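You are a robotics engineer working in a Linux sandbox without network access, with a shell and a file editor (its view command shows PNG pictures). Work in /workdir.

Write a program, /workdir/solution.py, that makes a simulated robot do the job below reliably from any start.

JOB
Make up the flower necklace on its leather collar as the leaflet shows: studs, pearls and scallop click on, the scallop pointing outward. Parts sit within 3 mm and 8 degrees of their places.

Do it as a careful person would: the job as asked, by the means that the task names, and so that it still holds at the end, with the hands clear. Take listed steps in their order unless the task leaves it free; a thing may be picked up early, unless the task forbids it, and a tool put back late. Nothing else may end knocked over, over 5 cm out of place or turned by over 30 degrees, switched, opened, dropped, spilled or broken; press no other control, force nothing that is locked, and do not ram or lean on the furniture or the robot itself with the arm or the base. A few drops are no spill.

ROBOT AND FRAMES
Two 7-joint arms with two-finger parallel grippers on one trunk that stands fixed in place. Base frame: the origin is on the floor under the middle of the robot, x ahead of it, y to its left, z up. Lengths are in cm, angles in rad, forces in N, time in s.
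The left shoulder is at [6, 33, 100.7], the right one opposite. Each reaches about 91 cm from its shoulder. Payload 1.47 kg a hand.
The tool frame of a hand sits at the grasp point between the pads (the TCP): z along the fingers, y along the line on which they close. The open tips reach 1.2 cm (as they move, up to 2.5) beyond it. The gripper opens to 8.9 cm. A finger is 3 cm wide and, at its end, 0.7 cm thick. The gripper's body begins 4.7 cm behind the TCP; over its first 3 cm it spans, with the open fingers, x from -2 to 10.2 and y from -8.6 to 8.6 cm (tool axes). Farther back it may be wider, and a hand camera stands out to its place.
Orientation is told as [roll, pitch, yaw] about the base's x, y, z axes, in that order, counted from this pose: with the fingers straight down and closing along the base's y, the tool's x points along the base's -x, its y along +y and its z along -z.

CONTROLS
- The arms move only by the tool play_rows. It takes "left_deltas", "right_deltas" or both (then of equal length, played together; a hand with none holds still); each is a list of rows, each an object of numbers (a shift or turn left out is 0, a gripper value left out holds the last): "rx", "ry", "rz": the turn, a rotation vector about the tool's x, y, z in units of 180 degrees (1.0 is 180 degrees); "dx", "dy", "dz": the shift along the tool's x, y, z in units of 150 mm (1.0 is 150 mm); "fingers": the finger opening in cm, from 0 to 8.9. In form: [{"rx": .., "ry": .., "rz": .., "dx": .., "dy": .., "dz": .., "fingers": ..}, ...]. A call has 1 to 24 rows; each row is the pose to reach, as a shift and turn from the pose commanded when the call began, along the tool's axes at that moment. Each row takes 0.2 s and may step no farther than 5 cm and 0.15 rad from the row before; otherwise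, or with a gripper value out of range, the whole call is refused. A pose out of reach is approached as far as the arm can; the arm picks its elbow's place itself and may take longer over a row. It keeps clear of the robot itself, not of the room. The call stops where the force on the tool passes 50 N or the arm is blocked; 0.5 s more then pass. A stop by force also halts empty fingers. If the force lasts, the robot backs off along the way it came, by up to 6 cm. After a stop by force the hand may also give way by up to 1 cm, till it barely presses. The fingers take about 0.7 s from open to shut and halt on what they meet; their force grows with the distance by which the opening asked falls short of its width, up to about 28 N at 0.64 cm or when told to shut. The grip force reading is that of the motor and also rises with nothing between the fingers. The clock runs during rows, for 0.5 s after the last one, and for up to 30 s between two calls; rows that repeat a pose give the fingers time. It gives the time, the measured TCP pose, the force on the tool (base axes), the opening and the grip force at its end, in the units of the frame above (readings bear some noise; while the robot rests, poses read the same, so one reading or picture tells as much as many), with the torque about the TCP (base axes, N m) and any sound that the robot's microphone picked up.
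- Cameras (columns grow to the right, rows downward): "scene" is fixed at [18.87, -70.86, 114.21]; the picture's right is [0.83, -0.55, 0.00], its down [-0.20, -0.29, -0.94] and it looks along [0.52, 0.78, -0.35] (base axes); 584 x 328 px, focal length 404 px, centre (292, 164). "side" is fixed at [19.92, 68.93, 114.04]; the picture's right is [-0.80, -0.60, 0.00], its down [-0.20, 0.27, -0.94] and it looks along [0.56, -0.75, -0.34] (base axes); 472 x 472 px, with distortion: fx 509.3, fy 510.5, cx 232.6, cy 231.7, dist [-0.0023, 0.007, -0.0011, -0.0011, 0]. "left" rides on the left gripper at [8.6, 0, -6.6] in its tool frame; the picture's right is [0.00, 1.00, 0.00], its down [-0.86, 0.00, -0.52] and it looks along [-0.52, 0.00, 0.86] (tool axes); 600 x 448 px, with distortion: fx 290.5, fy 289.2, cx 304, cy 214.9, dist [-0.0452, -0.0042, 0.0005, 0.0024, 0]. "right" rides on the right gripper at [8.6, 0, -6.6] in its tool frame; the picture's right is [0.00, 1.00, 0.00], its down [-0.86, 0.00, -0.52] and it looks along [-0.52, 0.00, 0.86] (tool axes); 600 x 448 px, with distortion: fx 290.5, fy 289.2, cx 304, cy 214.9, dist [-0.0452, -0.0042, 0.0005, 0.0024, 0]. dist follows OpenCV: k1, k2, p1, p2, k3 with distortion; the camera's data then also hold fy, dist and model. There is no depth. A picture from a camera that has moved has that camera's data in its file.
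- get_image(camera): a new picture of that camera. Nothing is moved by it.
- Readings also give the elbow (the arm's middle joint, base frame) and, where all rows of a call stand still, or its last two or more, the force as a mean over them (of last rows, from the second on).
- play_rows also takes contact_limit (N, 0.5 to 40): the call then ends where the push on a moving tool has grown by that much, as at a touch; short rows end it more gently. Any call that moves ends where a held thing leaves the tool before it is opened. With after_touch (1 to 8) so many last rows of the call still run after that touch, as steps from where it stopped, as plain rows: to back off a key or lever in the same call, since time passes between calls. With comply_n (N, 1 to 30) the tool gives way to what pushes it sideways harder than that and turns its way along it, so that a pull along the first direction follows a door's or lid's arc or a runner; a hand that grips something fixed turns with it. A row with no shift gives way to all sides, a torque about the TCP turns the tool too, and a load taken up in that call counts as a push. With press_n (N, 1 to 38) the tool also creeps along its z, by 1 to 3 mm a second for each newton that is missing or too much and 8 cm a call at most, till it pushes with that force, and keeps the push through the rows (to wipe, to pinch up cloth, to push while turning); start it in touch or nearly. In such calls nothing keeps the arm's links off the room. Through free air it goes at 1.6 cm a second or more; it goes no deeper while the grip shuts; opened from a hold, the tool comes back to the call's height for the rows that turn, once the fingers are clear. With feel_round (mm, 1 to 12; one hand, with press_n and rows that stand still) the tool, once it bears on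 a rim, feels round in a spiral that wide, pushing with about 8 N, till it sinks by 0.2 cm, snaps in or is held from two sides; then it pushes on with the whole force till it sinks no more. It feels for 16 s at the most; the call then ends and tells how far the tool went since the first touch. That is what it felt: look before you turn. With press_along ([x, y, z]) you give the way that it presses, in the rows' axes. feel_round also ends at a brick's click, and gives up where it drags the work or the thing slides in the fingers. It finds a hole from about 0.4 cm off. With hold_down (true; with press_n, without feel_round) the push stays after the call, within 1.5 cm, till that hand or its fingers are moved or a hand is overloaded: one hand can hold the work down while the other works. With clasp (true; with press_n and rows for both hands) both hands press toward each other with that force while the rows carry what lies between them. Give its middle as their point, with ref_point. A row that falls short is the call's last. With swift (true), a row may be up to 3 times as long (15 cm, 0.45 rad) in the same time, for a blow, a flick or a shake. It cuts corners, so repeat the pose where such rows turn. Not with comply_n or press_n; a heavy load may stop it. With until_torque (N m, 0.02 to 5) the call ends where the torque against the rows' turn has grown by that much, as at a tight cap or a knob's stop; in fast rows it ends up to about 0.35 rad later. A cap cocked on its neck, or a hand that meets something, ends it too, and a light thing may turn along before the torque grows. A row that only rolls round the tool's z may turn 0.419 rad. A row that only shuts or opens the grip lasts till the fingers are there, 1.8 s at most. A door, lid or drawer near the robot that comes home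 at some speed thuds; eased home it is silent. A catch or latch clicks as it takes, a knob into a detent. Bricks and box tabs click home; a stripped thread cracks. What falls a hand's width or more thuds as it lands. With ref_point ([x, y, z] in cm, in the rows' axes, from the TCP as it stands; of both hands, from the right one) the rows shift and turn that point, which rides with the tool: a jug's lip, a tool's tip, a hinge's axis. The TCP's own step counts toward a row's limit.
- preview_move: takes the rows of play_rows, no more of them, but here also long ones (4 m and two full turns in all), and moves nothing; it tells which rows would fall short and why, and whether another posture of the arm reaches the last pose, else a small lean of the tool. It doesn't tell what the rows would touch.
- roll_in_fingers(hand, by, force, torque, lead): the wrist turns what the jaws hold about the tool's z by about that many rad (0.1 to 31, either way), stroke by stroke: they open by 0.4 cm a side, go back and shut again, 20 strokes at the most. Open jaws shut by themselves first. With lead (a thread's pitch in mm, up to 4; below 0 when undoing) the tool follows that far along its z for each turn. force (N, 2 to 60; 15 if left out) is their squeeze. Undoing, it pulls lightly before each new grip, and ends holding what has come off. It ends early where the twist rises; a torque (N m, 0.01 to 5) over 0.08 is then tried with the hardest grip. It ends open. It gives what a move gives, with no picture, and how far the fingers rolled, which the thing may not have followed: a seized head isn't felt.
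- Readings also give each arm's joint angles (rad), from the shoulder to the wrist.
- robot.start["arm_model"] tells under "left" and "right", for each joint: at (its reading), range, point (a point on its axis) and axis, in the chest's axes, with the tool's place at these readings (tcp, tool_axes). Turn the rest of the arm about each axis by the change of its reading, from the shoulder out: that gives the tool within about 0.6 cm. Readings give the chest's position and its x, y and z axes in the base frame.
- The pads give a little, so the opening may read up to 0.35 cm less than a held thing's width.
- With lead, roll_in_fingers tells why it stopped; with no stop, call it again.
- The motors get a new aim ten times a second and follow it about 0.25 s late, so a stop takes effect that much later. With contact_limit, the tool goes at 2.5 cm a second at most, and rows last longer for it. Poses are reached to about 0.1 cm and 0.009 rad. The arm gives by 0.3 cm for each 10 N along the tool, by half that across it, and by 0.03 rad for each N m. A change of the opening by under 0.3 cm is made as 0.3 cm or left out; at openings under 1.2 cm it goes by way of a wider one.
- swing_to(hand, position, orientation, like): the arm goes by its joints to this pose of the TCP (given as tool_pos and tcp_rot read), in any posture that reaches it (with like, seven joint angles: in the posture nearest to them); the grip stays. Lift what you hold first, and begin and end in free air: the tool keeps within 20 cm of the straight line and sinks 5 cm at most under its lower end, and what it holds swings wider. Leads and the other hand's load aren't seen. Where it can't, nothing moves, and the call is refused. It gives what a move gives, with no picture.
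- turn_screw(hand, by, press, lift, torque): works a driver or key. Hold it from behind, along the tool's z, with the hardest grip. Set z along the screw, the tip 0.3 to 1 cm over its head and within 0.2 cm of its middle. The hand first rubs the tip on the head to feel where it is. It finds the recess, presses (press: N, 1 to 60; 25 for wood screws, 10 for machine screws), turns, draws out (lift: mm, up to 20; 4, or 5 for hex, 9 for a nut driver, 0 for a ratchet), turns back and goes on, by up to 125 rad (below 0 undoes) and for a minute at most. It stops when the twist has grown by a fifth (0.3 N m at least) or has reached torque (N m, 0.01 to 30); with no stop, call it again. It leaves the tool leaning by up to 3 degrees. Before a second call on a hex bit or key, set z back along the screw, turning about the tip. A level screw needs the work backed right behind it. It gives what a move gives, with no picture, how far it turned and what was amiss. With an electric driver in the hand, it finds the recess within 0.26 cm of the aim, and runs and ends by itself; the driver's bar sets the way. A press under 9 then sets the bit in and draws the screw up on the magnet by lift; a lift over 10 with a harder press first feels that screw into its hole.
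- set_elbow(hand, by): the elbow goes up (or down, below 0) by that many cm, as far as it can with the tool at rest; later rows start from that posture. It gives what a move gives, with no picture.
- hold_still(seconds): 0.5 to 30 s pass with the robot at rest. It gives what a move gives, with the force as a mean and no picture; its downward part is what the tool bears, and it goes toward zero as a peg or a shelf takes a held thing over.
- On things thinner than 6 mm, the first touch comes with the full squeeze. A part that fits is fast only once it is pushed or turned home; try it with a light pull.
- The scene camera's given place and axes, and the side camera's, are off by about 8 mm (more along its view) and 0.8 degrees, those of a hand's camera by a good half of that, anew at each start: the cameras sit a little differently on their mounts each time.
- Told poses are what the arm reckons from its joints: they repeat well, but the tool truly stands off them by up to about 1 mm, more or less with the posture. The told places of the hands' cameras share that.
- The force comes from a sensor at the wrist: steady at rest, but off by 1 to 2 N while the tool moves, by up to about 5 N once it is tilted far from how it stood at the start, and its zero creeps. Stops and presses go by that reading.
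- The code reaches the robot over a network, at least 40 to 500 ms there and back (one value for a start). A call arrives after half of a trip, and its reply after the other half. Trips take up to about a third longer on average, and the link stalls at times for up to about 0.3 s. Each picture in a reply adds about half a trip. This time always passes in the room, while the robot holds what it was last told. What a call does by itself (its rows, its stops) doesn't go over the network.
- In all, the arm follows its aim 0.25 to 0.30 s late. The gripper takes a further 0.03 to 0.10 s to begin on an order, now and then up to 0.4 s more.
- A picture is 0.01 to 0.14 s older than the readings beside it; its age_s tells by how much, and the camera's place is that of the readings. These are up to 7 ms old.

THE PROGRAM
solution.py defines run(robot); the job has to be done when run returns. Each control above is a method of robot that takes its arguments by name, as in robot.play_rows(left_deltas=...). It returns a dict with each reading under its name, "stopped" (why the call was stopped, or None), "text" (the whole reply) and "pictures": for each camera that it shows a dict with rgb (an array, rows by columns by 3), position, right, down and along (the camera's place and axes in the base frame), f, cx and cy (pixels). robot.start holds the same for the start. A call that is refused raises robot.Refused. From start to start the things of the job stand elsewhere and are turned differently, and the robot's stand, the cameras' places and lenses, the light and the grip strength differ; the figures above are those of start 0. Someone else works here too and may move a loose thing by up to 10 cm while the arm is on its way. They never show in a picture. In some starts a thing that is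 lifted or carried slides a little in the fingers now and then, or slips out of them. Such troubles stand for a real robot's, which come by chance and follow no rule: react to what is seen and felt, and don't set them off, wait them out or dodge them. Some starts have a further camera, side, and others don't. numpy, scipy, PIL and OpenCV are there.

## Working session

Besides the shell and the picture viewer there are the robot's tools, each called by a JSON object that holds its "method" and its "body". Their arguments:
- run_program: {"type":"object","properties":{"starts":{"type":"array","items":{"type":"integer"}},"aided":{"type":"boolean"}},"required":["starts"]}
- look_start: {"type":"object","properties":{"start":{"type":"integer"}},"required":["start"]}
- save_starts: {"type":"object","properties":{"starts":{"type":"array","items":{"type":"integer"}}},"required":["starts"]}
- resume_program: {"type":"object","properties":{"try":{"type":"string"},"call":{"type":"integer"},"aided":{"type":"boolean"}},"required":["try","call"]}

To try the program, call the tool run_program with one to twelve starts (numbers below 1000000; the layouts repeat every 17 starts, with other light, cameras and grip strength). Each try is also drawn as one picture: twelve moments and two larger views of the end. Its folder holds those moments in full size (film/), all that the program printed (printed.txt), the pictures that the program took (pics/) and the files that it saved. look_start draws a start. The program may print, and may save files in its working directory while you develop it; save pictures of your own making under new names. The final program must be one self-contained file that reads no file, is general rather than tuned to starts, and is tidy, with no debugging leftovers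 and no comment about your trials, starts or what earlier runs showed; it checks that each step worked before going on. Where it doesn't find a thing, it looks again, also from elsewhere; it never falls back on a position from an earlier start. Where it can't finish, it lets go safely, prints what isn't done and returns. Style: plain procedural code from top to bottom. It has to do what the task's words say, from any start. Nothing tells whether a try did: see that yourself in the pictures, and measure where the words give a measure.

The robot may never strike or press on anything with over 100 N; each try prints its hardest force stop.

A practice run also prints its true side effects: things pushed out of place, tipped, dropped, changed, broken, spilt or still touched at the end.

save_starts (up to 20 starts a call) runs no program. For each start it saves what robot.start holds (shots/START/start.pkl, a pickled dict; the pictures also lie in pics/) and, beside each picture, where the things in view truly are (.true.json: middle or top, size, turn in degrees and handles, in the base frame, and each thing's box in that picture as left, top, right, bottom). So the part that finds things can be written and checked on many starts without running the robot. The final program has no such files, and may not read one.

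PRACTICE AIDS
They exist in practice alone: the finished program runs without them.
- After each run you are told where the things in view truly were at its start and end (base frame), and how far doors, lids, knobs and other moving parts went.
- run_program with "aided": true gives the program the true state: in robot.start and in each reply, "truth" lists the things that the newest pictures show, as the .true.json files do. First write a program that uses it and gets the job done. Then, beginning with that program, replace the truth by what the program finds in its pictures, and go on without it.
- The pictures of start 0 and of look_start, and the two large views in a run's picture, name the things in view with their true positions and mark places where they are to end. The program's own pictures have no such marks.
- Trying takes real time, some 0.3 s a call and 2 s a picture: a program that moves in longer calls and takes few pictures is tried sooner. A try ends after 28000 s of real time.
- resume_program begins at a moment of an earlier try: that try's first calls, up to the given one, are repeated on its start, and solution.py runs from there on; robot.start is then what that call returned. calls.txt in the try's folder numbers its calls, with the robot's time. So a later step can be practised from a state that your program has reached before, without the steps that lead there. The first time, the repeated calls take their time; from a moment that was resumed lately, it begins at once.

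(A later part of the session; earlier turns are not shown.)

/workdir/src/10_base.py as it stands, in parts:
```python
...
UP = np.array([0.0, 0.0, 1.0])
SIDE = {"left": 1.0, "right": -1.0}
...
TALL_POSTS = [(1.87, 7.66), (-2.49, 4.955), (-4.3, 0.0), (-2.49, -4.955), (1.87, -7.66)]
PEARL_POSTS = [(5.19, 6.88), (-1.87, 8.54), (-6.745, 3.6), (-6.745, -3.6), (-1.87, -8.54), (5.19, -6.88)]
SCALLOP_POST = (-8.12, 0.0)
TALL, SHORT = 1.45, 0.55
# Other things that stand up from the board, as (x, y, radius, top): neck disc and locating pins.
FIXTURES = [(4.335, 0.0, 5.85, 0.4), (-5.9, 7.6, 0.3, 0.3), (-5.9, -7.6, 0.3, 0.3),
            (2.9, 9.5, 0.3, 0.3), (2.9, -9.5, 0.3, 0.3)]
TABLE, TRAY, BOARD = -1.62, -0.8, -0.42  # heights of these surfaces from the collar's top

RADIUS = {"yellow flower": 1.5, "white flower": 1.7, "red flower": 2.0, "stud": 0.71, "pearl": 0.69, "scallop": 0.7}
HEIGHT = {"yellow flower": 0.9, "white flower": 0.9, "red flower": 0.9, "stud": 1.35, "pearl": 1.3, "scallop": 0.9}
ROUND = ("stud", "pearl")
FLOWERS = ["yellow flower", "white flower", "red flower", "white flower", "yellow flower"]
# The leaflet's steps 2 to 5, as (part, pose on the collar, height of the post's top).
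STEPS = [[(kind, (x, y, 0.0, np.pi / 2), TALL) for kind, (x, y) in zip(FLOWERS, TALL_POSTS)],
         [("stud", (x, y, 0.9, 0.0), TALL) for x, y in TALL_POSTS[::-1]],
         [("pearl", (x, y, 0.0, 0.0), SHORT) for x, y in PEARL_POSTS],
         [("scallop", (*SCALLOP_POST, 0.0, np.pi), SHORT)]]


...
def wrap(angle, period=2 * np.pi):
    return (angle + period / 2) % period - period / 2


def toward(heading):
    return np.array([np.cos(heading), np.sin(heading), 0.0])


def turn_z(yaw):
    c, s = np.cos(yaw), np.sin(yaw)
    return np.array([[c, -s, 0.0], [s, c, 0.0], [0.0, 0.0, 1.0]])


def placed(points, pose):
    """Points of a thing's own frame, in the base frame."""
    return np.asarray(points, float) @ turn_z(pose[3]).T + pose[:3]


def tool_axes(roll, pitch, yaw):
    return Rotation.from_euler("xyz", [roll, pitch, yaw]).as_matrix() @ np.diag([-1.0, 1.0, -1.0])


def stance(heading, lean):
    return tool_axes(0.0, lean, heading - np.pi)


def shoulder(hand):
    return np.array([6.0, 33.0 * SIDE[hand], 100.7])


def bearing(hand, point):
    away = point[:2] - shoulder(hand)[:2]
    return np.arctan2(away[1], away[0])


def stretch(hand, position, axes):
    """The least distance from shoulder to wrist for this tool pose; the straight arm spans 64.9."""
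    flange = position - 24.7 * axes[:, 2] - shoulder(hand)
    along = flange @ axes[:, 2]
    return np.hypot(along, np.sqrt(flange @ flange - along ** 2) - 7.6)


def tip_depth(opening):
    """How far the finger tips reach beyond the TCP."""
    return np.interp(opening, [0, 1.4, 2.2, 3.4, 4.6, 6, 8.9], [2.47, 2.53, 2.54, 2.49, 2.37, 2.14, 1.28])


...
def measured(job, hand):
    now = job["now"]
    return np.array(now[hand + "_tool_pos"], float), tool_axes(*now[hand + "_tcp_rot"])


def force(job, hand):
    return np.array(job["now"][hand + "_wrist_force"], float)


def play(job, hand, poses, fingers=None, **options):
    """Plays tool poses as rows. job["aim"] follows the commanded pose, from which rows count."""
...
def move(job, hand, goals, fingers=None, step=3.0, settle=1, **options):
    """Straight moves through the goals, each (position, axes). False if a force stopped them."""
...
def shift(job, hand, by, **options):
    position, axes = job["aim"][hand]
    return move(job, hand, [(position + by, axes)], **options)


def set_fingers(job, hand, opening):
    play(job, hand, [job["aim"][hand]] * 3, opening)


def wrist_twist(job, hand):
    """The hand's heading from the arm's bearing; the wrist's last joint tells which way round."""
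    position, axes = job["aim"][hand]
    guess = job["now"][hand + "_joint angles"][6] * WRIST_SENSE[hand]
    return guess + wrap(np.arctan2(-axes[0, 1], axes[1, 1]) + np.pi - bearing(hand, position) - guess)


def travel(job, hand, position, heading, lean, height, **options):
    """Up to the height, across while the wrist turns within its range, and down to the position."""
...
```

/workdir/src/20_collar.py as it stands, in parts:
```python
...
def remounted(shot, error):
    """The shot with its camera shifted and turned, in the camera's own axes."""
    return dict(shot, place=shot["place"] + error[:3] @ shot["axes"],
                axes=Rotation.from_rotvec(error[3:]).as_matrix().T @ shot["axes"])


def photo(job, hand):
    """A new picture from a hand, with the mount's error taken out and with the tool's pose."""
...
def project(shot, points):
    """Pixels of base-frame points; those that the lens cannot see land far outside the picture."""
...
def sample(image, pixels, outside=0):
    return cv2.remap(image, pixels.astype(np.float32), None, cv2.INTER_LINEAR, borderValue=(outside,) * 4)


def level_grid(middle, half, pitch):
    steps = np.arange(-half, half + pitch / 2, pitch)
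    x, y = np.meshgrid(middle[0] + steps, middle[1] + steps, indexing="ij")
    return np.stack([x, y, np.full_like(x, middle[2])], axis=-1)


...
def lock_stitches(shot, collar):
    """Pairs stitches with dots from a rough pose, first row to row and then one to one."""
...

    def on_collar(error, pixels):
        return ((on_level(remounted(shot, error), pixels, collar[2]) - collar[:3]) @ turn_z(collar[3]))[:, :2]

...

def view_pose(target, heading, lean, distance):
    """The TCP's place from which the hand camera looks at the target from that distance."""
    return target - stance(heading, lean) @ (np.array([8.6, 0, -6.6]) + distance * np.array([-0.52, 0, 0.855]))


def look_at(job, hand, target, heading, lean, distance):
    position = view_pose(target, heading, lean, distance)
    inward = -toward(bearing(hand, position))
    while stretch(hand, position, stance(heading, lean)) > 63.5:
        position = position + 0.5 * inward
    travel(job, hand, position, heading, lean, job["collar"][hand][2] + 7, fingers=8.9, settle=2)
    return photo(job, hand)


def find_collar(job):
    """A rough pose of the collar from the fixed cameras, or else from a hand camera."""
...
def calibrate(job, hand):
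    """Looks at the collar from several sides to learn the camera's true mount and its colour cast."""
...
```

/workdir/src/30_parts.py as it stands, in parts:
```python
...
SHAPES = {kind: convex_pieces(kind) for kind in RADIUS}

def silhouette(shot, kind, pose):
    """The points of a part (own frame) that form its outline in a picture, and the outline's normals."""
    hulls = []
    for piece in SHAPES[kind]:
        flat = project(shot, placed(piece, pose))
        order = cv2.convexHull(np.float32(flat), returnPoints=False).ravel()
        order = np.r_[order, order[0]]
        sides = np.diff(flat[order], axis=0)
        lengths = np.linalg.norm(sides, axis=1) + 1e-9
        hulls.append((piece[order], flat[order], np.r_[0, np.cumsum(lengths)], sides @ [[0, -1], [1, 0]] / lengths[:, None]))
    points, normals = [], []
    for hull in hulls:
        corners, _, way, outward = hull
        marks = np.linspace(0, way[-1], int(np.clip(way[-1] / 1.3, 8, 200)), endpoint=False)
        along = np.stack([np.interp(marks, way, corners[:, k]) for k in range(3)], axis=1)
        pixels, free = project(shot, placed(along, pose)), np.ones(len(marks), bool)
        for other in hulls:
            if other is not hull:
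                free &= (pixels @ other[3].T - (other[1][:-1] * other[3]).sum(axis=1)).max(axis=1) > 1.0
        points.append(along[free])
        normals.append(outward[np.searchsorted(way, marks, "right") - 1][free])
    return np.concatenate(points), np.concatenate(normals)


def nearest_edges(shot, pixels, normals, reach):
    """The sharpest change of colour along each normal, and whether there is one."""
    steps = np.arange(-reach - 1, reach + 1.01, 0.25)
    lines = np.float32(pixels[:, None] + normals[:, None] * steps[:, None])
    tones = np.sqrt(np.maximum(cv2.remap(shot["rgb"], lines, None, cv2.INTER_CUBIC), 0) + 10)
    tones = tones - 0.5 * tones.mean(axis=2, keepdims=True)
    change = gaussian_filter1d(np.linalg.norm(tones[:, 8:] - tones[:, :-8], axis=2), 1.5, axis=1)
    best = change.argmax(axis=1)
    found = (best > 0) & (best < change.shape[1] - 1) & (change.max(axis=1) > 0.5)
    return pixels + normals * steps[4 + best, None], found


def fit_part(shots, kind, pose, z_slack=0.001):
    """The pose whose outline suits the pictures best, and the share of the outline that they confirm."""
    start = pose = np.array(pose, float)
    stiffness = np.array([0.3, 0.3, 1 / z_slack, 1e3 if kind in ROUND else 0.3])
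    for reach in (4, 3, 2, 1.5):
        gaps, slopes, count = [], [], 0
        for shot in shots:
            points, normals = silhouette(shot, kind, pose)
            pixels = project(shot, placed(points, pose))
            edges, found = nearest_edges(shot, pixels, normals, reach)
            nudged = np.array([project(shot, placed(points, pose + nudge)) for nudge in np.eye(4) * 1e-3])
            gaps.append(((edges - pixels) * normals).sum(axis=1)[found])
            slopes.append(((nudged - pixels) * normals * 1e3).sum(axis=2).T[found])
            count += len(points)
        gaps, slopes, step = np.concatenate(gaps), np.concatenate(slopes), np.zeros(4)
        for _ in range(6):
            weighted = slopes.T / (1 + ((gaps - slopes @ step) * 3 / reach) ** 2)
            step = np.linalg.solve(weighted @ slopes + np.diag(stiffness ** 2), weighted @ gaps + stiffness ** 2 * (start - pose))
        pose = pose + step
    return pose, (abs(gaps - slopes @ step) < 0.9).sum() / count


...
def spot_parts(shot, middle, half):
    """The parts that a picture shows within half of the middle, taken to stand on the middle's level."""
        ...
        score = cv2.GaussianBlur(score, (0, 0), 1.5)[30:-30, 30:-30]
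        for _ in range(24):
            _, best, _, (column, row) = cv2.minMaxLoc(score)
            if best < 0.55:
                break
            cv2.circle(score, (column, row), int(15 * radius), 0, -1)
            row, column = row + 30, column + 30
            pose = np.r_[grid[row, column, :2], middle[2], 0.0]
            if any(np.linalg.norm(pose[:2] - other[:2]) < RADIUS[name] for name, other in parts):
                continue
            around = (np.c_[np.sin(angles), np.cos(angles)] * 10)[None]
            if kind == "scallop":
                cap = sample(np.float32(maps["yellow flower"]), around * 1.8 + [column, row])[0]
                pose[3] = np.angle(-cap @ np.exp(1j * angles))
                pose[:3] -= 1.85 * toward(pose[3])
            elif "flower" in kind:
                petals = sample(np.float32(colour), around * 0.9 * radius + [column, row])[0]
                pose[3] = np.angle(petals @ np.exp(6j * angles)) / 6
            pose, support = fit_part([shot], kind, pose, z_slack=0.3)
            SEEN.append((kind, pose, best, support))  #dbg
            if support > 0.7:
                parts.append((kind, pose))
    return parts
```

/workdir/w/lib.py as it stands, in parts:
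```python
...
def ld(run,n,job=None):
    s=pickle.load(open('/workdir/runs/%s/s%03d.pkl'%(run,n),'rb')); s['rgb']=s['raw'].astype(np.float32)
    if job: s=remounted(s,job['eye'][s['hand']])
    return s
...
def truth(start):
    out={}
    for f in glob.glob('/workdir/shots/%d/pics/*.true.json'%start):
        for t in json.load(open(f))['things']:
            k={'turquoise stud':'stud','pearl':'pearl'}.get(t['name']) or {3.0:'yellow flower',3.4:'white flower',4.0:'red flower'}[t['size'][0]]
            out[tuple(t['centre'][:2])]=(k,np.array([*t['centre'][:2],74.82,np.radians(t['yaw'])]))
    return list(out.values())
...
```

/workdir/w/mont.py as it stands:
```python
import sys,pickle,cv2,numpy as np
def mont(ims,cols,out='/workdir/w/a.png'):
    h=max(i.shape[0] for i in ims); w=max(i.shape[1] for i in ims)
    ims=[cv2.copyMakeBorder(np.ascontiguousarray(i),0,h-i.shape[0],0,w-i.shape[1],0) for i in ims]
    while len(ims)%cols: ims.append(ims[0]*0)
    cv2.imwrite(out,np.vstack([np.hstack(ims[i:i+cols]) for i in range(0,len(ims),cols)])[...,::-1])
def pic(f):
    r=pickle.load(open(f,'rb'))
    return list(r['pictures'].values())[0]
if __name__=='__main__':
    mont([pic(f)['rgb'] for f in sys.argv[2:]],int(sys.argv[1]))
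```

```bash
cd /workdir/src; python3 - <<'E'
s=open('10_base.py').read()
s=s.replace('''# Other things that stand up from the board, as (x, y, radius, top): neck disc and locating pins.
FIXTURES = [(4.335, 0.0, 5.85, 0.4), (-5.9, 7.6, 0.3, 0.3), (-5.9, -7.6, 0.3, 0.3),
            (2.9, 9.5, 0.3, 0.3), (2.9, -9.5, 0.3, 0.3)]
''','''# What stands up from the board, as (x, y, radius, top): collar, neck ring, neck disc, locating pins, posts.
FIXTURES = ([(0.4, 0.0, 9.4, 0.0), (4.335, 0.0, 6.4, 0.0), (4.335, 0.0, 5.85, 0.4)]
            + [(x, y * side, 0.3, 0.3) for x, y in ((-5.95, 7.6), (2.95, 9.5)) for side in (1, -1)]
            + [(x, y, 0.22, TALL) for x, y in TALL_POSTS] + [(x, y, 0.22, SHORT) for x, y in PEARL_POSTS + [SCALLOP_POST]])
''')
s=s.replace('''TABLE, TRAY, BOARD = -1.62, -0.8, -0.42  # heights of these surfaces from the collar's top
''','''TABLE, TRAY, BOARD = -1.6, -0.75, -0.4  # heights of these surfaces from the collar's top
BOARD_HALF = 13.2
LEATHER = np.array([165.0, 112.0, 70.0])  # the collar's colour in neutral light
''')
s=s.replace('''# The leaflet's steps 2 to 5, as (part, pose on the collar, height of the post's top).
STEPS = [[(kind, (x, y, 0.0, np.pi / 2), TALL) for kind, (x, y) in zip(FLOWERS, TALL_POSTS)],
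         [("stud", (x, y, 0.9, 0.0), TALL) for x, y in TALL_POSTS[::-1]],
         [("pearl", (x, y, 0.0, 0.0), SHORT) for x, y in PEARL_POSTS],
         [("scallop", (*SCALLOP_POST, 0.0, np.pi), SHORT)]]
''','''# The leaflet's steps 2 to 5. Each place is (part, its pose on the collar, height of the post's top).
STEPS = [[(kind, (x, y, 0.0, np.pi / 2), TALL) for kind, (x, y) in zip(FLOWERS, TALL_POSTS)],
         [("stud", (*TALL_POSTS[k], 0.9, 0.0), TALL) for k in (4, 3, 0, 1, 2)],
         [("pearl", (x, y, 0.0, 0.0), SHORT) for x, y in PEARL_POSTS],
         [("scallop", (*SCALLOP_POST, 0.0, np.pi), SHORT)]]
TIP_GAP = 0.1  # the finger tips stay this far above a held part's underside
''')
s=s.replace('WRIST_SENSE[hand]','SIDE[hand]')
s=s.replace('''def tool_axes(roll''','''def on_collar(job, hand, pose):
    """A pose of the collar's frame, in the base frame as this hand sees it."""
    collar = job["collar"][hand]
    return np.r_[placed(pose[:3], collar), collar[3] + pose[3]]


def apart(a, b):
    return np.hypot(a[0] - b[0], a[1] - b[1])


def tool_axes(roll''')
s=s.replace('''def shoulder(hand):''','''def heading_of(axes):
    return np.arctan2(axes[0, 1], -axes[1, 1])


def shoulder(hand):''')
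s=s.replace("np.arctan2(-axes[0, 1], axes[1, 1]) + np.pi - bearing","heading_of(axes) - bearing")
open('10_base.py','w').write(s)
s=open('20_collar.py').read()
s=s.replace("on_collar(","in_plan(")
s=s.replace('''def view_pose(target, heading, lean, distance):
    """The TCP's place from which the hand camera looks at the target from that distance."""
    return target - stance(heading, lean) @ (np.array([8.6, 0, -6.6]) + distance * np.array([-0.52, 0, 0.855]))


def look_at(job, hand, target, heading, lean, distance):
    position = view_pose(target, heading, lean, distance)
    inward = -toward(bearing(hand, position))
    while stretch(hand, position, stance(heading, lean)) > 63.5:
        position = position + 0.5 * inward
    travel(job, hand, position, heading, lean, job["collar"][hand][2] + 7, fingers=8.9, settle=2)
    return photo(job, hand)
''','''def track_collar(job, hand, shot):
    """Renews the collar's pose, which has some play between its pins, from the stitches in a picture."""
    collar = job["collar"][hand]
    stitches, dots = lock_stitches(shot, collar)
    if len(stitches) < 25:
        note("no stitches", len(stitches))  #dbg
        return False
    pose = least_squares(lambda x: (project(shot, placed(stitches, x)) - dots).ravel(), collar, loss="soft_l1", f_scale=0.3).x
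    note("collar", len(stitches), pose)  #dbg
    if np.linalg.norm((pose - collar) * [1, 1, 1, 7]) > 0.5:
        return False
    job["collar"][hand] = pose
    return True


def look_from(job, hand, camera, heading, lean):
    """A picture with the hand's camera at that place, or as near to it as the arm reaches."""
    axes = stance(heading, lean)
    position = camera - axes @ [8.6, 0, -6.6]
    inward = -toward(bearing(hand, position))
    while stretch(hand, position, axes) > 63.5 and apart(position, shoulder(hand)) > 40:
        position = position + 0.5 * inward
    travel(job, hand, position, heading, lean, job["collar"][hand][2] + 7, fingers=8.9, settle=2)
    return photo(job, hand)


def look_at(job, hand, target, heading, lean, distance):
    return look_from(job, hand, target - distance * stance(heading, lean) @ [-0.52, 0, 0.855], heading, lean)
''')
open('20_collar.py','w').write(s)
s=open('30_parts.py').read()
s=s.replace('''    points, normals = [], []
    for hull in hulls:
        corners, _, way, outward = hull
''','''    points, normals = [], []
    for hull in hulls[:len(SHAPES[kind])]:
        corners, _, way, outward = hull
''')
s=s.replace('''    for piece in SHAPES[kind]:
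        flat = project(shot, placed(piece, pose))
''','''    position, axes = shot["tool"]
    fingers = [position + side @ axes.T for side in finger_points(shot["opening"], shot["opening"] + 0.3)]
    for piece in SHAPES[kind] + fingers:
        flat = project(shot, placed(piece, pose) if len(hulls) < len(SHAPES[kind]) else piece)
''')
s=s.replace('''def silhouette(shot''','''def finger_points(narrowest, widest):
    """Points (tool frame) on the ends of the two fingers, as they move between these openings."""
    tip = tip_depth(narrowest)
    one = np.array([(x, y, tip - up) for x in np.linspace(-1.5, 1.5, 13) for up, thick in ((0, 0.68), (0.9, 0.8), (1.8, 1.1), (3.6, 1.1))
                    for y in np.linspace(narrowest / 2, widest / 2 + thick, 4)])
    return one, one * [1, -1, 1]


def silhouette(shot''')
s=s.replace("def fit_part(shots, kind, pose, z_slack=0.001):","def fit_part(shots, kind, pose, z_slack=0.001, yaw_slack=3.0):")
s=s.replace("1e3 if kind in ROUND else 0.3])","1e3 if kind in ROUND else 1 / yaw_slack])")
s=s.replace("(abs(gaps - slopes @ step) < 0.9).sum() / count","(abs(gaps - slopes @ step) < 0.9).sum() / max(count, 25)")
s=s.replace('''            if any(np.linalg.norm(pose[:2] - other[:2]) < RADIUS[name] for name, other in parts):''','''            if kind == "pearl" and any(name == "white flower" and apart(pose, other) < 1.7 for name, other in parts):''')
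s=s.replace('''    steps = np.arange(-reach - 1''','''    if not len(pixels):
        return pixels, np.zeros(0, bool)
    steps = np.arange(-reach - 1''')
s=s.replace("z_slack=0.3)","z_slack=0.05)")
open('30_parts.py','w').write(s)
E
cat > 40_plan.py <<'E'

# ------------------------------------------------------------------ what lies where

def note_parts(job, hand, shot, middle, half):
    """Renews the list of loose parts around the middle from a picture."""
    fitted = [(kind, on_collar(job, hand, pose)) for kind, pose, _ in job["done"]]
    seen = [(kind, pose) for kind, pose in spot_parts(shot, middle, half)
            if not any(kind == name and apart(pose, other) < 1.2 for name, other in fitted + job["false"])]
    kept = [(kind, pose) for kind, pose in job["loose"] if apart(pose, middle) > 4.0
            and not any(kind == name and apart(pose, other) < 1.3 for name, other in seen)]
    job["loose"] = kept + seen


def note_ledges(job, hand, shot, middle):
    """Notes where the felt of a tray or the board lies around the middle: they stand above the table."""
    collar = job["collar"][hand]
    grid = level_grid([middle[0], middle[1], collar[2] + TRAY], 4.8, 0.4)
    rgb = sample(cv2.GaussianBlur(shot["rgb"], (0, 0), 2.0), project(shot, grid))
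    points = grid[(rgb[..., 0] < 1.1 * rgb[..., 2]) & (rgb[..., 2] > 45)]
    points = points[np.hypot(*(points - middle[:3])[:, :2].T) > 2.0]
    board = abs((points - collar[:3]) @ turn_z(collar[3])[:, 1]) < BOARD_HALF + 0.5
    job["ledges"] = [(x, y, 0.4 if high else 0.9, collar[2] + (BOARD if high else TRAY)) for (x, y, _), high in zip(points, board)]


def obstacles(job, hand):
    """All known things as upright cylinders: rows of x, y, radius and top."""
    things = list(job["ledges"])
    for x, y, radius, top in FIXTURES:
        x, y, top = placed([x, y, top], job["collar"][hand])
        things.append((x, y, radius, top))
    for kind, pose in job["loose"] + [(kind, on_collar(job, hand, pose)) for kind, pose, _ in job["done"]]:
        things.append((pose[0], pose[1], RADIUS[kind], pose[2] + HEIGHT[kind]))
        if kind == "scallop":
            things.append((*placed([1.7, 0, 0], pose)[:2], 1.75, pose[2] + 0.75))
    return np.array(things)


def safe_height(job, hand, start, end):
    """A level that is clear of everything near the line from start to end."""
    things = obstacles(job, hand)
    line = np.linspace(start[:2], end[:2], 30)
    near = np.linalg.norm(things[:, None, :2] - line, axis=2).min(axis=1) - things[:, 2] < 4.5
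    return max([start[2], end[2], *things[near, 3]]) + 0.7


# ------------------------------------------------------------------ choosing a stance

def rate_stances(job, hand, point, in_tool, openings, headings, lean):
    """How well each heading suits for bringing a point of the tool to the point: reach and room for the fingers."""
    things = obstacles(job, hand)
    away = np.hypot(*(things[:, :2] - point[:2]).T)
    own = (away < 0.6) | ((away < 2.0) & (things[:, 2] == 1.75))
    things = things[~own & (away - things[:, 2] < 5) & (things[:, 3] > point[2] - (0.6 if openings[1] == 0 else -0.2))]
    fingers = np.concatenate(finger_points(*openings)) - in_tool
    merits = []
    for heading in headings:
        axes = stance(heading, lean)
        twist, span = abs(wrap(heading - bearing(hand, point))), stretch(hand, point - axes @ in_tool, axes)
        if twist > 1.8 or span > 63.3:
            merits.append(-np.inf)
            continue
        spots = (point + fingers @ axes.T)[:, None]
        beside = np.linalg.norm(spots[..., :2] - things[:, :2], axis=2) - things[:, 2]
        room = np.maximum(beside, 1.5 * (spots[..., 2] - things[:, 3])).min(initial=0.4)
        merits.append(4 * room - 0.2 * twist - 0.3 * max(0, span - 62))
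    return np.array(merits)


def grasp_point(kind, lean):
    """Where in the tool's frame a part's underside is to lie: near the lower corner of the leaning fingers."""
    ahead, up = np.array([np.cos(lean), 0, np.sin(lean)]), np.array([np.sin(lean), 0, -np.cos(lean)])
    inset = np.clip((0.53 * np.cos(lean) - 0.25) / np.sin(lean), 0.2, 0.35 if kind == "scallop" else 1.1)
    return np.array([-1.5, 0, tip_depth(2 * RADIUS[kind])]) + inset * ahead - TIP_GAP * up


def plan_grasp(job, hand, kind, pose, goal):
    """(heading to pick, heading to place, lean), or None. One lean for both keeps the part upright."""
    width, best = 2 * RADIUS[kind], (-np.inf, None)
    turns = np.pi + np.arange(1 if kind == "scallop" else 48) * np.pi / 24
    groups = 1 if kind in ROUND + ("scallop",) else 8
    for lean in (0.15, 0.22, 0.29, 0.36, 0.43, 0.5, 0.58, 0.68, 0.8):
        in_tool = grasp_point(kind, lean)
        picks = rate_stances(job, hand, pose[:3], in_tool, (width, width + 1.0), pose[3] + turns, lean).reshape(-1, groups)
        puts = rate_stances(job, hand, goal[:3], in_tool, (width, width + 0.6), goal[3] + turns, lean).reshape(-1, groups)
        picks += job["vary"] * job["dice"].random(picks.shape)
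        merits = picks.max(axis=0) + puts.max(axis=0) - 1.5 * abs(lean - 0.3)
        k = merits.argmax()
        if merits[k] > best[0]:
            best = (merits[k], (pose[3] + turns[picks[:, k].argmax() * groups + k], goal[3] + turns[puts[:, k].argmax() * groups + k], lean))
    note("plan", kind, best[0], best[1] and np.r_[wrap(np.array(best[1][:2])), best[1][2]])  #dbg
    return best[1]


def plan_press(job, hand, top):
    """(heading, lean) for pressing on a part's top with the shut fingers, as upright as the arm's reach allows."""
    headings, best = bearing(hand, top) + np.arange(-9, 10) * 0.15, (-np.inf, (bearing(hand, top), 0.45))
    for lean in np.arange(0.02, 0.6, 0.05):
        merits = rate_stances(job, hand, top, PRESS_POINT, (0, 0), headings, lean) - 2 * lean
        if merits.max() > best[0]:
            best = (merits.max(), (headings[merits.argmax()], lean))
    return best[1]
E
sed -i 's/^TIP_GAP = .*/&\nPRESS_POINT = np.array([-0.6, 0.0, 2.47])  # the point of the shut finger tips that presses, in the tool'"'"'s frame/' 10_base.py
cat > 50_hands.py <<'E'

# ------------------------------------------------------------------ handling a part

def feel_down(job, hand, fast, slow, limit=2.5, sideways=(0.0, 0.0)):
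    """Lowers the hand, the last stretch gently, until it touches. True if it did."""
    position, axes = job["aim"][hand]
    drops = np.linspace(0, fast, int(np.ceil(fast / 0.45)) + 1)[1:] if fast > 0 else [0.0]
    drops = np.r_[drops, np.linspace(max(fast, 0), fast + slow, int(np.clip(slow / 0.11, 1, 23 - len(drops))) + 1)[1:]]
    return not play(job, hand, [(position + np.r_[sideways, -drop], axes) for drop in drops], contact_limit=limit)


def holds(job, hand, kind):
    return -0.45 < job["now"][hand + "_grip_width"] - 2 * RADIUS[kind] < 0.25


def in_hand(tool, held):
    """The pose of a held part, from the tool's pose and the part's pose in the tool."""
    return np.r_[tool[0] + tool[1] @ held[:3], heading_of(tool[1]) + held[3]]


def in_tool(tool, pose):
    return np.r_[(pose[:3] - tool[0]) @ tool[1], pose[3] - heading_of(tool[1])]


def see_held(shot, kind, held):
    return fit_part([shot], kind, in_hand(shot["tool"], held), yaw_slack=0.001 if kind == "scallop" else 3.0)


def nearest(parts, kind, point, reach):
    poses = [pose for name, pose in parts if name == kind and apart(pose, point) < reach]
    return min(poses, key=lambda pose: apart(pose, point), default=None)


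def triangulate(shots, kind, poses):
    """A part's pose from where two pictures show it, and how well they bear it out."""
    rays = [pose[:3] + 0.6 * UP - shot["place"] for shot, pose in zip(shots, poses)]
    along = np.linalg.lstsq(np.c_[rays[0], -rays[1]], shots[1]["place"] - shots[0]["place"], rcond=None)[0]
    return fit_part(shots, kind, np.r_[shots[0]["place"] + along[0] * rays[0] - 0.6 * UP, poses[0][3]], z_slack=1.0)


def let_go(job, hand):
    """Opens the fingers a little and lifts them straight up, clear of what stands near."""
    if job["now"][hand + "_grip_force"] > 5 and job["now"][hand + "_grip_width"] > 0.5:
        set_fingers(job, hand, job["now"][hand + "_grip_width"] + 0.7)
    position = job["aim"][hand][0]
    tips = position - 2.9 * UP
    shift(job, hand, max(2.5, safe_height(job, hand, tips, tips) - tips[2]) * UP, step=1.0)


def pick(job, hand, kind, pose, goal):
    """Grips the part near the pose. Gives its pose in the tool and the stance for placing it, or None."""
    heading, _, lean = plan_grasp(job, hand, kind, pose, goal)
    above = look_from(job, hand, pose[:3] + 19 * UP, heading, lean)
    note_parts(job, hand, above, pose, 12)
    note_ledges(job, hand, above, pose)
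    pose = nearest(job["loose"], kind, pose, 2.0)
    plan = None if pose is None else plan_grasp(job, hand, kind, pose, goal)
    if plan is None:
        note("not there")  #dbg
        return None
    heading, _, lean = plan
    opening, lift = 2 * RADIUS[kind] + 1.0, max(2.2, safe_height(job, hand, pose, pose) - pose[2])
    position = pose[:3] + lift * UP - stance(heading, lean) @ grasp_point(kind, lean)
    if not travel(job, hand, position, heading, lean, position[2] + 0.5, fingers=opening, settle=3, step=2.0):
        return None
    close = photo(job, hand)
    again = nearest(spot_parts(close, pose, 2.0), kind, pose, 1.5)
    if again is None:
        note("gone")  #dbg
        return None
    found, support = triangulate([above, close], kind, [pose, again])
    note("at", found, support, found[2] - job["collar"][hand][2])  #dbg
    if support < 0.65 or not TABLE - 0.5 < found[2] - job["collar"][hand][2] < 1.8:
        return None
    pose[:] = found
    heading, put_heading, lean = plan = plan_grasp(job, hand, kind, pose, goal) or plan
    axes = stance(heading, lean)
    position = pose[:3] - axes @ grasp_point(kind, lean)
    drop = max(job["aim"][hand][0][2] - position[2], safe_height(job, hand, pose, pose) - pose[2])
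    if not travel(job, hand, position + drop * UP, heading, lean, position[2] + drop, step=2.0):
        return None
    rise = TIP_GAP + (tip_depth(2 * RADIUS[kind]) - tip_depth(opening)) * np.cos(lean)
    touched = feel_down(job, hand, drop + rise - 0.55, 1.1, limit=2.0)
    floor = measured(job, hand)[0][2]
    note("touch", touched, floor + rise - position[2], force(job, hand))  #dbg
    if not touched or abs(floor + rise - position[2]) > 0.35 + 0.1 * job["vary"]:
        let_go(job, hand)
        return None
    shift(job, hand, 0.5 * UP)
    move(job, hand, [(np.r_[position[:2], floor + rise], axes)])
    set_fingers(job, hand, 0.0)
    note("grip", job["now"][hand + "_grip_width"], job["now"][hand + "_grip_force"], force(job, hand), measured(job, hand)[0][2] - floor - rise)  #dbg
    if holds(job, hand, kind):
        shot = photo(job, hand)
        gripped, support = see_held(shot, kind, in_tool(shot["tool"], pose) * [1, 0, 1, 1])
        note("held", in_tool(shot["tool"], gripped), in_tool(shot["tool"], gripped) - in_tool(shot["tool"], pose), support)  #dbg
        if support > 0.45 and apart(gripped, pose) < 0.35:
            job["loose"] = [(name, other) for name, other in job["loose"] if other is not pose]
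            turned = 0.0 if kind in ROUND else gripped[3] - pose[3] - wrap(heading_of(shot["tool"][1]) - heading)
            return in_tool(shot["tool"], gripped), put_heading - turned, lean
    set_fingers(job, hand, opening)
    let_go(job, hand)
    return None


def carry(job, hand, kind, held, target, heading, lean):
    """Brings the held part to the target, just over what is in the way. False if it is lost."""
    start = in_hand(job["aim"][hand], held)
    level = max(safe_height(job, hand, start, target - 0.7 * UP), start[2] + 1.5)
    position = target - stance(heading, lean) @ held[:3]
    if not shift(job, hand, (level - start[2]) * UP, step=1.5) or not holds(job, hand, kind):
        return False
    across = position + (level - target[2]) * UP
    if not travel(job, hand, across, heading, lean, across[2], step=2.5) or not holds(job, hand, kind):
        return False
    return move(job, hand, [(position, stance(heading, lean))], step=0.5, contact_limit=4.0) and holds(job, hand, kind)


def thread(job, hand, place, held):
    """Lines the held part up over its post by sight, and lowers it on. True once it is on."""
    kind, pose, post_top = place
    nudges = [np.zeros(3)] * 2 + [0.1 * toward(k * 2.4) for k in range(5)]
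    for _ in range(14):
        shot = photo(job, hand)
        track_collar(job, hand, shot)
        part, support = see_held(shot, kind, held)
        goal = on_collar(job, hand, pose)
        slid = apart(part, in_hand(shot["tool"], held))
        error = goal[:3] - part[:3] + nudges[0]
        note("line up", shot["n"], error, "slid", slid, support, "yaw", wrap(part[3] - goal[3], np.pi / 3))  #dbg
        if support < 0.4 or slid > 0.09:
            return False
        over = part[2] - goal[2] - (post_top - pose[2])
        if np.hypot(*error[:2]) > 0.12:
            shift(job, hand, np.r_[error[:2], 0.35 - over])
            continue
        feel_down(job, hand, 0, over + post_top - pose[2] + 0.2, 3.0, error[:2])
        high = in_hand(measured(job, hand), held)[2] - goal[2]
        note("down", high, job["now"]["stopped"] and 1, force(job, hand))  #dbg
        if not holds(job, hand, kind):
            return False
        if high < post_top - pose[2] - 0.2:
            if high > 0.3:
                feel_down(job, hand, 0, high + 0.3, 4.0)
                note("down again", in_hand(measured(job, hand), held)[2] - goal[2], force(job, hand))  #dbg
            return True
        nudges.pop(0)
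        if not nudges:
            break
        shift(job, hand, 0.65 * UP)
    return False


def set_down(job, hand, kind, held, lean):
    """Puts the held part on a free spot of the board, to be gripped afresh."""
    here, things = in_hand(job["aim"][hand], held), obstacles(job, hand)
    things = things[things[:, 3] > job["collar"][hand][2] + BOARD + 0.1]
    spots = [on_collar(job, hand, (x, y * SIDE[hand], BOARD, 0))[:3] for x, y in ((-9.7, 10), (-10.3, 7.5), (-7.5, 10.8), (-9.7, -10))]
    spot = max(spots, key=lambda spot: min(2.5, (np.hypot(*(things[:, :2] - spot[:2]).T) - things[:, 2]).min()))
    heading = heading_of(job["aim"][hand][1])
    if carry(job, hand, kind, held, spot + 1.0 * UP, heading, lean):
        feel_down(job, hand, 0, 1.6)
        job["loose"].append((kind, np.r_[spot, here[3]]))
    let_go(job, hand)


def sits(job, hand, place, shot):
    """Whether the picture shows the part at its place. If it is near it, it joins the loose parts."""
    kind, pose, _ = place
    goal = on_collar(job, hand, pose)
    part = nearest(spot_parts(shot, goal, 2.0), kind, goal, 2.5)
    if part is None:
        note("does not sit")  #dbg
        return False
    turned = 0.0 if kind in ROUND else wrap(part[3] - goal[3], 2 * np.pi if kind == "scallop" else np.pi / 3)
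    note("sits", kind, part[:3] - goal[:3], np.degrees(turned))  #dbg
    if apart(part, goal) < 0.22 and abs(turned) < 0.09:
        return True
    job["loose"].append((kind, part))
    return False


def press(job, hand, place):
    """Presses a part home with the shut finger tips, harder if it does not click. True if it is home."""
    kind, pose, _ = place
    top = on_collar(job, hand, pose)[:3] + HEIGHT[kind] * UP
    heading, lean = plan_press(job, hand, top)
    axes = stance(heading, lean)
    position = top - 0.6 * np.sin(lean) * toward(heading) - axes @ PRESS_POINT
    lift = safe_height(job, hand, top, top) + 0.5 - top[2]
    if not travel(job, hand, position + lift * UP, heading, lean, position[2] + lift, fingers=0.0, settle=3, step=2.0):
        return False
    if not feel_down(job, hand, lift - 0.5, 0.9):
        let_go(job, hand)
        return False
    start = measured(job, hand)[0]
    note("press", wrap(heading), lean, "touch", start[2] - position[2], force(job, hand))  #dbg
    way = -UP - 0.26 * toward(bearing(hand, top))
    for limit in (22.0, 37.0):
        aim = job["aim"][hand][0]
        play(job, hand, [(aim + way * depth, axes) for depth in np.linspace(0, 0.12 * limit, 25)[1:]], contact_limit=limit)
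        clicked, load = "snap" in job["now"]["text"], force(job, hand)
        note("pressed", clicked, load @ turn_z(bearing(hand, top)), (measured(job, hand)[0] - start) @ turn_z(bearing(hand, top)))  #dbg
        shift(job, hand, -way * (0.09 * load[2] + 0.2), step=0.5)
        clicked = clicked or "snap" in job["now"]["text"]
        note("eased", force(job, hand), measured(job, hand)[0] - start)  #dbg
        if clicked:
            break
    let_go(job, hand)
    return clicked
E
cat > 60_job.py <<'E'

# ------------------------------------------------------------------ the job

def park(job, hand):
    spot = np.array([55.0, 38.0 * SIDE[hand], 96.0])
    if np.linalg.norm(job["aim"][hand][0] - spot) > 2:
        shift(job, hand, max(0.0, 88.0 - job["aim"][hand][0][2]) * UP)
        travel(job, hand, spot, 0.0, 0.2, 96.0, step=4.0)


def take_turn(job, hand):
    park(job, "left" if hand == "right" else "right")


def survey(job, hand, spots):
    """Looks over the table at these spots (ahead of and outward from the collar) for loose parts."""
    take_turn(job, hand)
    for ahead, outward in spots:
        middle = job["collar"][hand][:3] + [ahead, outward * SIDE[hand], TRAY]
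        note_parts(job, hand, look_at(job, hand, middle, 0.0, 0.45, 24), middle, 16)
    note("loose", [(k[:3], p[:2].round(1).tolist()) for k, p in job["loose"]])  #dbg


def choose(job, place):
    """The nearest loose part for a place and a hand that can bring it there, or None."""
    kind = place[0]
    goal = on_collar(job, "left", place[1])
    for pose in sorted((pose for name, pose in job["loose"] if name == kind), key=lambda pose: apart(pose, goal)):
        for hand in sorted(SIDE, key=lambda hand: apart(pose, shoulder(hand)) + apart(goal, shoulder(hand))):
            if plan_grasp(job, hand, kind, pose, on_collar(job, hand, place[1])):
                return hand, pose
    return None


def fit_on(job, place):
    """One go at putting a part on its place. True if it sits there, clicked home if it is of that kind."""
    kind, pose, post_top = place
    choice = choose(job, place)
    for spots in SEARCH:
        for hand in sorted(SIDE, key=lambda hand: -SIDE[hand] * pose[1]):
            if choice is None:
                survey(job, hand, spots)
                choice = choose(job, place)
    if choice is None:
        return False
    hand, loose = choice
    take_turn(job, hand)
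    grasp = pick(job, hand, kind, loose, on_collar(job, hand, pose))
    if grasp is None:
        return False
    held, heading, lean = grasp
    hover = on_collar(job, hand, (pose[0], pose[1], post_top + 0.45, 0))[:3]
    if not (carry(job, hand, kind, held, hover, heading, lean) and thread(job, hand, place, held)):
        note("TROUBLE", job["now"]["text"][-400:])  #dbg
        if holds(job, hand, kind):
            set_down(job, hand, kind, held, lean)
        return False
    let_go(job, hand)
    shot = photo(job, hand)
    track_collar(job, hand, shot)
    return sits(job, hand, place, shot) and ("flower" in kind or press(job, hand, place))


def run(robot):
    job = {"robot": robot, "now": robot.start, "eye": {hand: np.zeros(6) for hand in SIDE}, "gain": dict.fromkeys(SIDE, 1.0),
           "mount": {hand: [] for hand in SIDE}, "loose": [], "false": [], "ledges": [], "done": [],
           "vary": 0.0, "dice": np.random.default_rng(0)}
    job["aim"] = {hand: measured(job, hand) for hand in SIDE}
    job["collar"] = dict.fromkeys(SIDE, find_collar(job))
    for hand in ("right", "left"):
        park(job, hand)
    for hand in ("right", "left"):
        take_turn(job, hand)
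        calibrate(job, hand)
        survey(job, hand, SEARCH[0])
    for step in STEPS:
        for place in step:
            for attempt in range(4):
                note("=====", place, attempt, job["now"]["clock"])  #dbg
                job["vary"] = 0.5 * attempt
                if fit_on(job, place):
                    job["done"].append(place)
                    break
    for hand in SIDE:
        park(job, hand)
    print("done", len(job["done"]))
    pickle.dump({k: job[k] for k in ("eye", "collar", "gain")}, open("job.pkl", "wb"))  #dbg
E
sed -i 's/^TIP_GAP = .*/SEARCH = [[(-1, 22), (-3, 38)], [(-2, 2), (-12, 14), (-12, 32), (-5, 48)]]  # spots to look at for parts\n&/' 10_base.py
cat > dev.py <<'E'

import pickle, time  #dbg
np.set_printoptions(precision=2, suppress=True, linewidth=200)  #dbg
def note(*a): print(*[round(float(x), 2) if isinstance(x, (float, np.floating)) else x for x in a], file=open("log.txt", "a"))  #dbg
def keep(shot, hand): pickle.dump(dict(shot, rgb=None, hand=hand, raw=cv2.imencode(".png", RAW[0])[1]), open("s%03d.pkl" % shot["n"], "wb"))  #dbg
RAW, SEEN = [None], []  #dbg
E
cat > ../build.sh <<'E'
cd /workdir/src; cat 10_base.py dev.py [2-9]*.py > ../solution.py; python3 -m pyflakes ../solution.py 2>/dev/null | head
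E
sh ../build.sh; cd ../w; python3 - <<'E'
s=open('lib.py').read()
s=s.replace("s['rgb']=s['raw'].astype(np.float32)","s['raw']=s['raw'] if s['raw'].ndim==3 else cv2.imdecode(s['raw'],1); s['rgb']=s['raw'].astype(np.float32)")
s=s.replace("if job: s=remounted(s,job['eye'][s['hand']])","if job: s=remounted(s,job['eye'][s['hand']]); s['rgb']*=job.get('gain',{}).get(s['hand'],1)")
s+="\ndef note(*a): pass\n"
open('lib.py','w').write(s)
E
python3 - <<'E' 2>&1 | tail -30
from lib import *
import time
c=np.array([71.7,-3,75.63,0.])
job={"collar":{h:c for h in SIDE},"loose":truth(3)+[('scallop',np.array([67.6,-37,74.8,3.2]))],"ledges":[],"done":[],"vary":0,"dice":np.random.default_rng(0)}
for step in STEPS:
    for place in step:
        t=time.time(); hand,pose=choose(job,place); goal=on_collar(job,hand,place[1]); pl=plan_grasp(job,hand,place[0],pose,goal); t=time.time()-t
        w=2*RADIUS[place[0]]
        m=rate_stances(job,hand,goal[:3],grasp_point(place[0],pl[2]),(w,w+.6),[pl[1]],pl[2])
        print(place[0],place[1][:2],hand,np.r_[wrap(np.array(pl[:2])),pl[2]],m,np.array(plan_press(job,hand,goal[:3]+HEIGHT[place[0]]*UP)),round(t,2))
        job['loose']=[x for x in job['loose'] if x[1] is not pose]; job['done'].append(place)
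E
```

```text
yellow flower (1.87, 7.66) left [-0.38 -1.31  0.36] [1.42] [-0.4   0.17] 0.08
white flower (-2.49, 4.955) left [-0.16 -0.79  0.29] [1.53] [-0.46  0.07] 0.09
red flower (-4.3, 0.0) left [-0.36 -0.39  0.29] [1.57] [-0.53  0.12] 0.08
white flower (-2.49, -4.955) right [0.26 0.26 0.29] [1.58] [0.38 0.02] 0.09
yellow flower (1.87, -7.66) right [0.24 1.44 0.29] [1.38] [0.32 0.07] 0.09
stud (1.87, -7.66) right [0.1  0.26 0.29] [1.59] [0.32 0.12] 0.07
stud (-2.49, -4.955) right [-0.03  0.39  0.29] [1.6] [0.38 0.02] 0.1
stud (1.87, 7.66) left [-0.23 -0.39  0.29] [1.6] [-0.4   0.17] 0.07
stud (-2.49, 4.955) left [-0.1  -0.39  0.29] [1.59] [-0.46  0.07] 0.08
stud (-4.3, 0.0) right [-0.03  0.39  0.29] [1.59] [0.45 0.02] 0.08
pearl (5.19, 6.88) left [-0.23 -1.05  0.58] [0.44] [-0.39  0.32] 0.07
pearl (-1.87, 8.54) left [-0.1   1.05  0.29] [1.31] [-0.41  0.02] 0.12
pearl (-6.745, 3.6) right [0.1  0.52 0.29] [1.6] [0.52 0.02] 0.11
pearl (-6.745, -3.6) right [0.1  0.92 0.29] [1.5] [0.42 0.02] 0.11
pearl (-1.87, -8.54) right [-0.17 -1.05  0.29] [1.33] [0.32 0.02] 0.12
pearl (5.19, -6.88) left [-0.1  -0.79  0.68] [-0.17] [-0.54  0.57] 0.07
scallop (-8.12, 0.0) right [0.06 0.   0.5 ] [1.5] [1.08 0.02] 0.02
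```

```bash
cd /workdir/src; python3 - <<'E'
s=open('60_job.py').read()
s=s.replace('''    for pose in sorted((pose for name, pose in job["loose"] if name == kind), key=lambda pose: apart(pose, goal)):''','''    its_side = goal[:2] + [0, 25 * np.sign(place[1][1])]
    for pose in sorted((pose for name, pose in job["loose"] if name == kind), key=lambda pose: apart(pose, its_side)):''')
open('60_job.py','w').write(s)
E
sh ../build.sh
```

```text
(no output)
```

{"method": "run_program", "body": {"starts": [0]}}

```text
start 0: the program ran to its end; ended at 1104 s after 595 calls; force stops 0; side effects: none; picture: runs/011_start0/film.png
truly, at the start (base frame, cm): resin flower middle [66.4, 28.0, 75.2], turned -97.0 degrees; resin flower middle [72.3, -23.7, 75.2], turned -68.0 degrees; resin flower middle [58.6, 22.6, 75.2], turned -63.0 degrees; resin flower middle [74.1, 33.4, 75.2], turned -46.0 degrees; resin flower middle [59.5, -37.7, 75.2], turned -17.0 degrees; turquoise stud middle [60.2, 35.3, 75.5], turned -97.0 degrees; turquoise stud middle [65.5, 21.7, 75.5], turned -97.0 degrees; turquoise stud middle [58.4, -25.0, 75.5], turned -85.0 degrees; turquoise stud middle [65.9, -30.7, 75.5], turned -85.0 degrees; turquoise stud middle [72.9, -30.1, 75.5], turned -85.0 degrees; pearl middle [59.4, 28.9, 75.4], turned -97.0 degrees; pearl middle [67.2, 34.3, 75.4], turned -97.0 degrees; pearl middle [72.5, 20.7, 75.4], turned -97.0 degrees; pearl middle [59.0, -31.3, 75.4], turned -85.0 degrees; pearl middle [65.4, -24.3, 75.4], turned -85.0 degrees; pearl middle [73.5, -36.5, 75.4], turned -85.0 degrees
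truly, at the end (base frame, cm): resin flower middle [67.5, -3.1, 76.0], turned -150.0 degrees; resin flower middle [69.3, -8.0, 76.0], turned -31.0 degrees; resin flower middle [69.3, 1.8, 76.0], turned -90.0 degrees; resin flower middle [73.6, 4.5, 76.0], turned -150.0 degrees; resin flower middle [73.6, -10.7, 76.0], turned 90.0 degrees; turquoise stud middle [69.3, 1.9, 77.2], turned -103.0 degrees; turquoise stud middle [73.6, 4.5, 77.2], turned -112.0 degrees; turquoise stud middle [67.5, -3.1, 77.3], turned -69.0 degrees; turquoise stud middle [69.2, -8.0, 77.2], turned -63.0 degrees; turquoise stud middle [73.6, -10.7, 77.2], turned -61.0 degrees; pearl middle [65.0, 0.5, 76.3], turned -142.0 degrees; pearl middle [69.9, 5.4, 76.3], turned -37.0 degrees; pearl middle [76.9, 3.8, 76.3], turned -151.0 degrees; pearl middle [65.0, -6.7, 76.3], turned -33.0 degrees; pearl middle [76.9, -9.9, 76.3], turned -33.0 degrees; pearl middle [69.9, -11.6, 76.3], turned -141.0 degrees
done 15
```

```bash
cd /workdir/runs/011_start0; wc log.txt; grep -v "^plan\|^view\|^collar\|^rough" log.txt | cut -c1-170 | sed -n '1,75p'
```

```text
  347  2988 16999 log.txt
mount right [ 0.43 -0.18 -0.97 -0.01  0.01  0.  ] [71.67 -2.96 75.72 -0.  ] [0.03 0.02 0.02 0.02 0.03 0.02 0.02] [116.82  79.31  48.72]
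loose [('whi', [72.3, -23.6]), ('stu', [58.4, -24.9]), ('pea', [65.4, -24.3]), ('pea', [59.0, -31.2]), ('yel', [59.5, -37.6]), ('sca', [67.7, -36.9]), ('stu', [65.9, -30.
mount left [-0.24 -0.03  0.5   0.    0.    0.  ] [71.75 -2.94 75.7  -0.  ] [0.03 0.02 0.02 0.01 0.02 0.02 0.01] [177.81 127.85  81.09]
loose [('whi', [72.3, -23.6]), ('stu', [58.4, -24.9]), ('pea', [65.4, -24.3]), ('pea', [59.0, -31.2]), ('yel', [59.5, -37.6]), ('sca', [67.7, -36.9]), ('stu', [65.9, -30.
===== ('yellow flower', (1.87, 7.66, 0.0, 1.5707963267948966), 1.45) 0 93.2
at [74.23 33.55 74.94  0.23] 1.0 -0.76
touch True -0.12 [0.1 0.5 1.4]
grip 2.85 28.0 [-0.3  0.1  1. ] 0.03
held [-0.88 -0.06  2.73 -0.22] [-0.01 -0.08 -0.    0.04] 0.95
line up 22 [-0.06 -0.08 -1.97] slid 0.02 0.9 yaw 0.0
down 0.03 1 [-0.1 -0.3  0.8]
sits yellow flower [-0.01  0.03 -0.01] 0.43
===== ('white flower', (-2.49, 4.955, 0.0, 1.5707963267948966), 1.45) 0 124.8
at [58.69 22.65 74.94 -0.06] 1.0 -0.75
touch True -0.15 [-0.1 -0.2  1. ]
grip 3.34 27.9 [-0.3  0.   0.7] -0.02
held [-0.63 -0.07  2.69  0.12] [ 0.   -0.1   0.   -0.01] 0.94
line up 27 [-0.01 -0.13 -1.89] slid 0.0 0.95 yaw 0.01
line up 28 [ 0.05 -0.05 -1.77] slid 0.01 0.95 yaw 0.0
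down 0.04 1 [-0.6 -0.1  1. ]
sits white flower [ 0.05 -0.02  0.02] -0.1
===== ('red flower', (-4.3, 0.0, 0.0, 1.5707963267948966), 1.45) 0 159.0
at [66.47 28.11 74.97  0.39] 0.97 -0.74
touch True -0.16 [-0.4 -0.2  1. ]
grip 3.84 27.8 [-0.3 -0.1  0.3] -0.0
held [-0.75 -0.08  2.63  0.02] [-0.08 -0.1  -0.02  0.02] 0.9
line up 33 [-0.06  0.   -1.91] slid 0.03 0.65 yaw -0.01
down 0.06 1 [-0.3  0.1  1.2]
sits red flower [-0.   -0.04 -0.02] 0.57
===== ('white flower', (-2.49, -4.955, 0.0, 1.5707963267948966), 1.45) 0 192.2
at [ 72.34 -23.62  74.97  -0.14] 1.0 -0.74
touch True -0.18 [ 0.  -0.4  1.2]
grip 3.19 27.7 [-0.1 -0.4  1.9] 0.05
held [-0.58 -0.05  2.73 -0.05] [ 0.08 -0.09  0.02 -0.05] 0.91
line up 38 [-0.07  0.05 -1.85] slid 0.01 0.93 yaw -0.01
down 0.09 1 [ 0.4 -0.4  1.3]
sits white flower [0.02 0.   0.02] -0.53
===== ('yellow flower', (1.87, -7.66, 0.0, 1.5707963267948966), 1.45) 0 228.3
at [ 59.51 -37.63  74.91  -0.3 ] 1.0 -0.8
touch True -0.13 [ 0.2 -0.8  1.4]
grip 2.96 28.5 [ 0.6 -0.6  1. ] 0.04
held [-0.56 -0.04  2.8   0.16] [-0.01 -0.03 -0.    0.02] 0.99
line up 43 [ 0.05 -0.13 -1.87] slid 0.0 0.88 yaw 0.01
line up 44 [-0.02  0.03 -1.76] slid 0.01 0.88 yaw 0.01
down 0.03 1 [ 0.4 -0.6  1.1]
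sits yellow flower [ 0.03 -0.01 -0.  ] 0.11
===== ('stud', (1.87, -7.66, 0.9, 0.0), 1.45) 0 263.2
at [ 72.88 -30.04  74.96   0.  ] 0.84 -0.75
touch True -0.15 [ 0.5 -0.4  0.9]
grip 1.41 27.8 [ 0.5 -0.4  0.5] 0.02
held [-0.55 -0.03  2.77 -0.  ] [ 0.05 -0.    0.01 -0.  ] 0.69
line up 49 [-0.08  0.03 -1.05] slid 0.02 0.97 yaw 0.26
down 0.18 1 [ 0.3 -0.6  0.9]
sits stud [-0.09  0.02 -0.  ] 0.0
press 0.32 0.12 touch -0.02 [ 0.4 -0.2  1.1]
pressed False [-0.41 -0.6   2.7 ] [-0.01 -0.05 -0.01]
eased [ 0.4 -0.4  0.5] [0.2  0.07 0.29]
pressed True [-0.85 -0.03  3.1 ] [ 0.03 -0.08 -0.13]
eased [ 0.3 -0.4  0.4] [0.12 0.02 0.17]
===== ('stud', (-2.49, -4.955, 0.9, 0.0), 1.45) 0 313.2
at [ 65.93 -30.64  74.96   0.  ] 0.88 -0.74
touch True -0.15 [ 0.2 -0.5  0.7]
grip 1.41 28.0 [ 0.2 -0.5  0.4] 0.05
held [-0.61 -0.04  2.8   0.  ] [ 0.01 -0.04  0.   -0.  ] 0.78
line up 54 [ 0.09 -0.09 -0.99] slid 0.04 0.97 yaw 0.39
line up 55 [-0.07  0.   -0.87] slid 0.04 0.98 yaw 0.39
down 0.2 1 [ 0.4 -0.5  1.2]
sits stud [-0.01 -0.04 -0.02] 0.0
press 0.38 0.02 touch -0.05 [ 0.3 -0.5  0.9]
pressed True [-0.22 -0.56  1.7 ] [-0.09 -0.03 -0.12]
eased [ 0.3 -0.2  0.2] [ 0.   -0.03  0.17]
===== ('stud', (1.87, 7.66, 0.9, 0.0), 1.45) 0 358.1
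at [65.61 21.73 74.95  0.  ] 0.82 -0.8
touch True -0.15 [-0.2 -0.1  0.7]
grip 1.41 27.4 [0.  0.  0.2] 0.01
```

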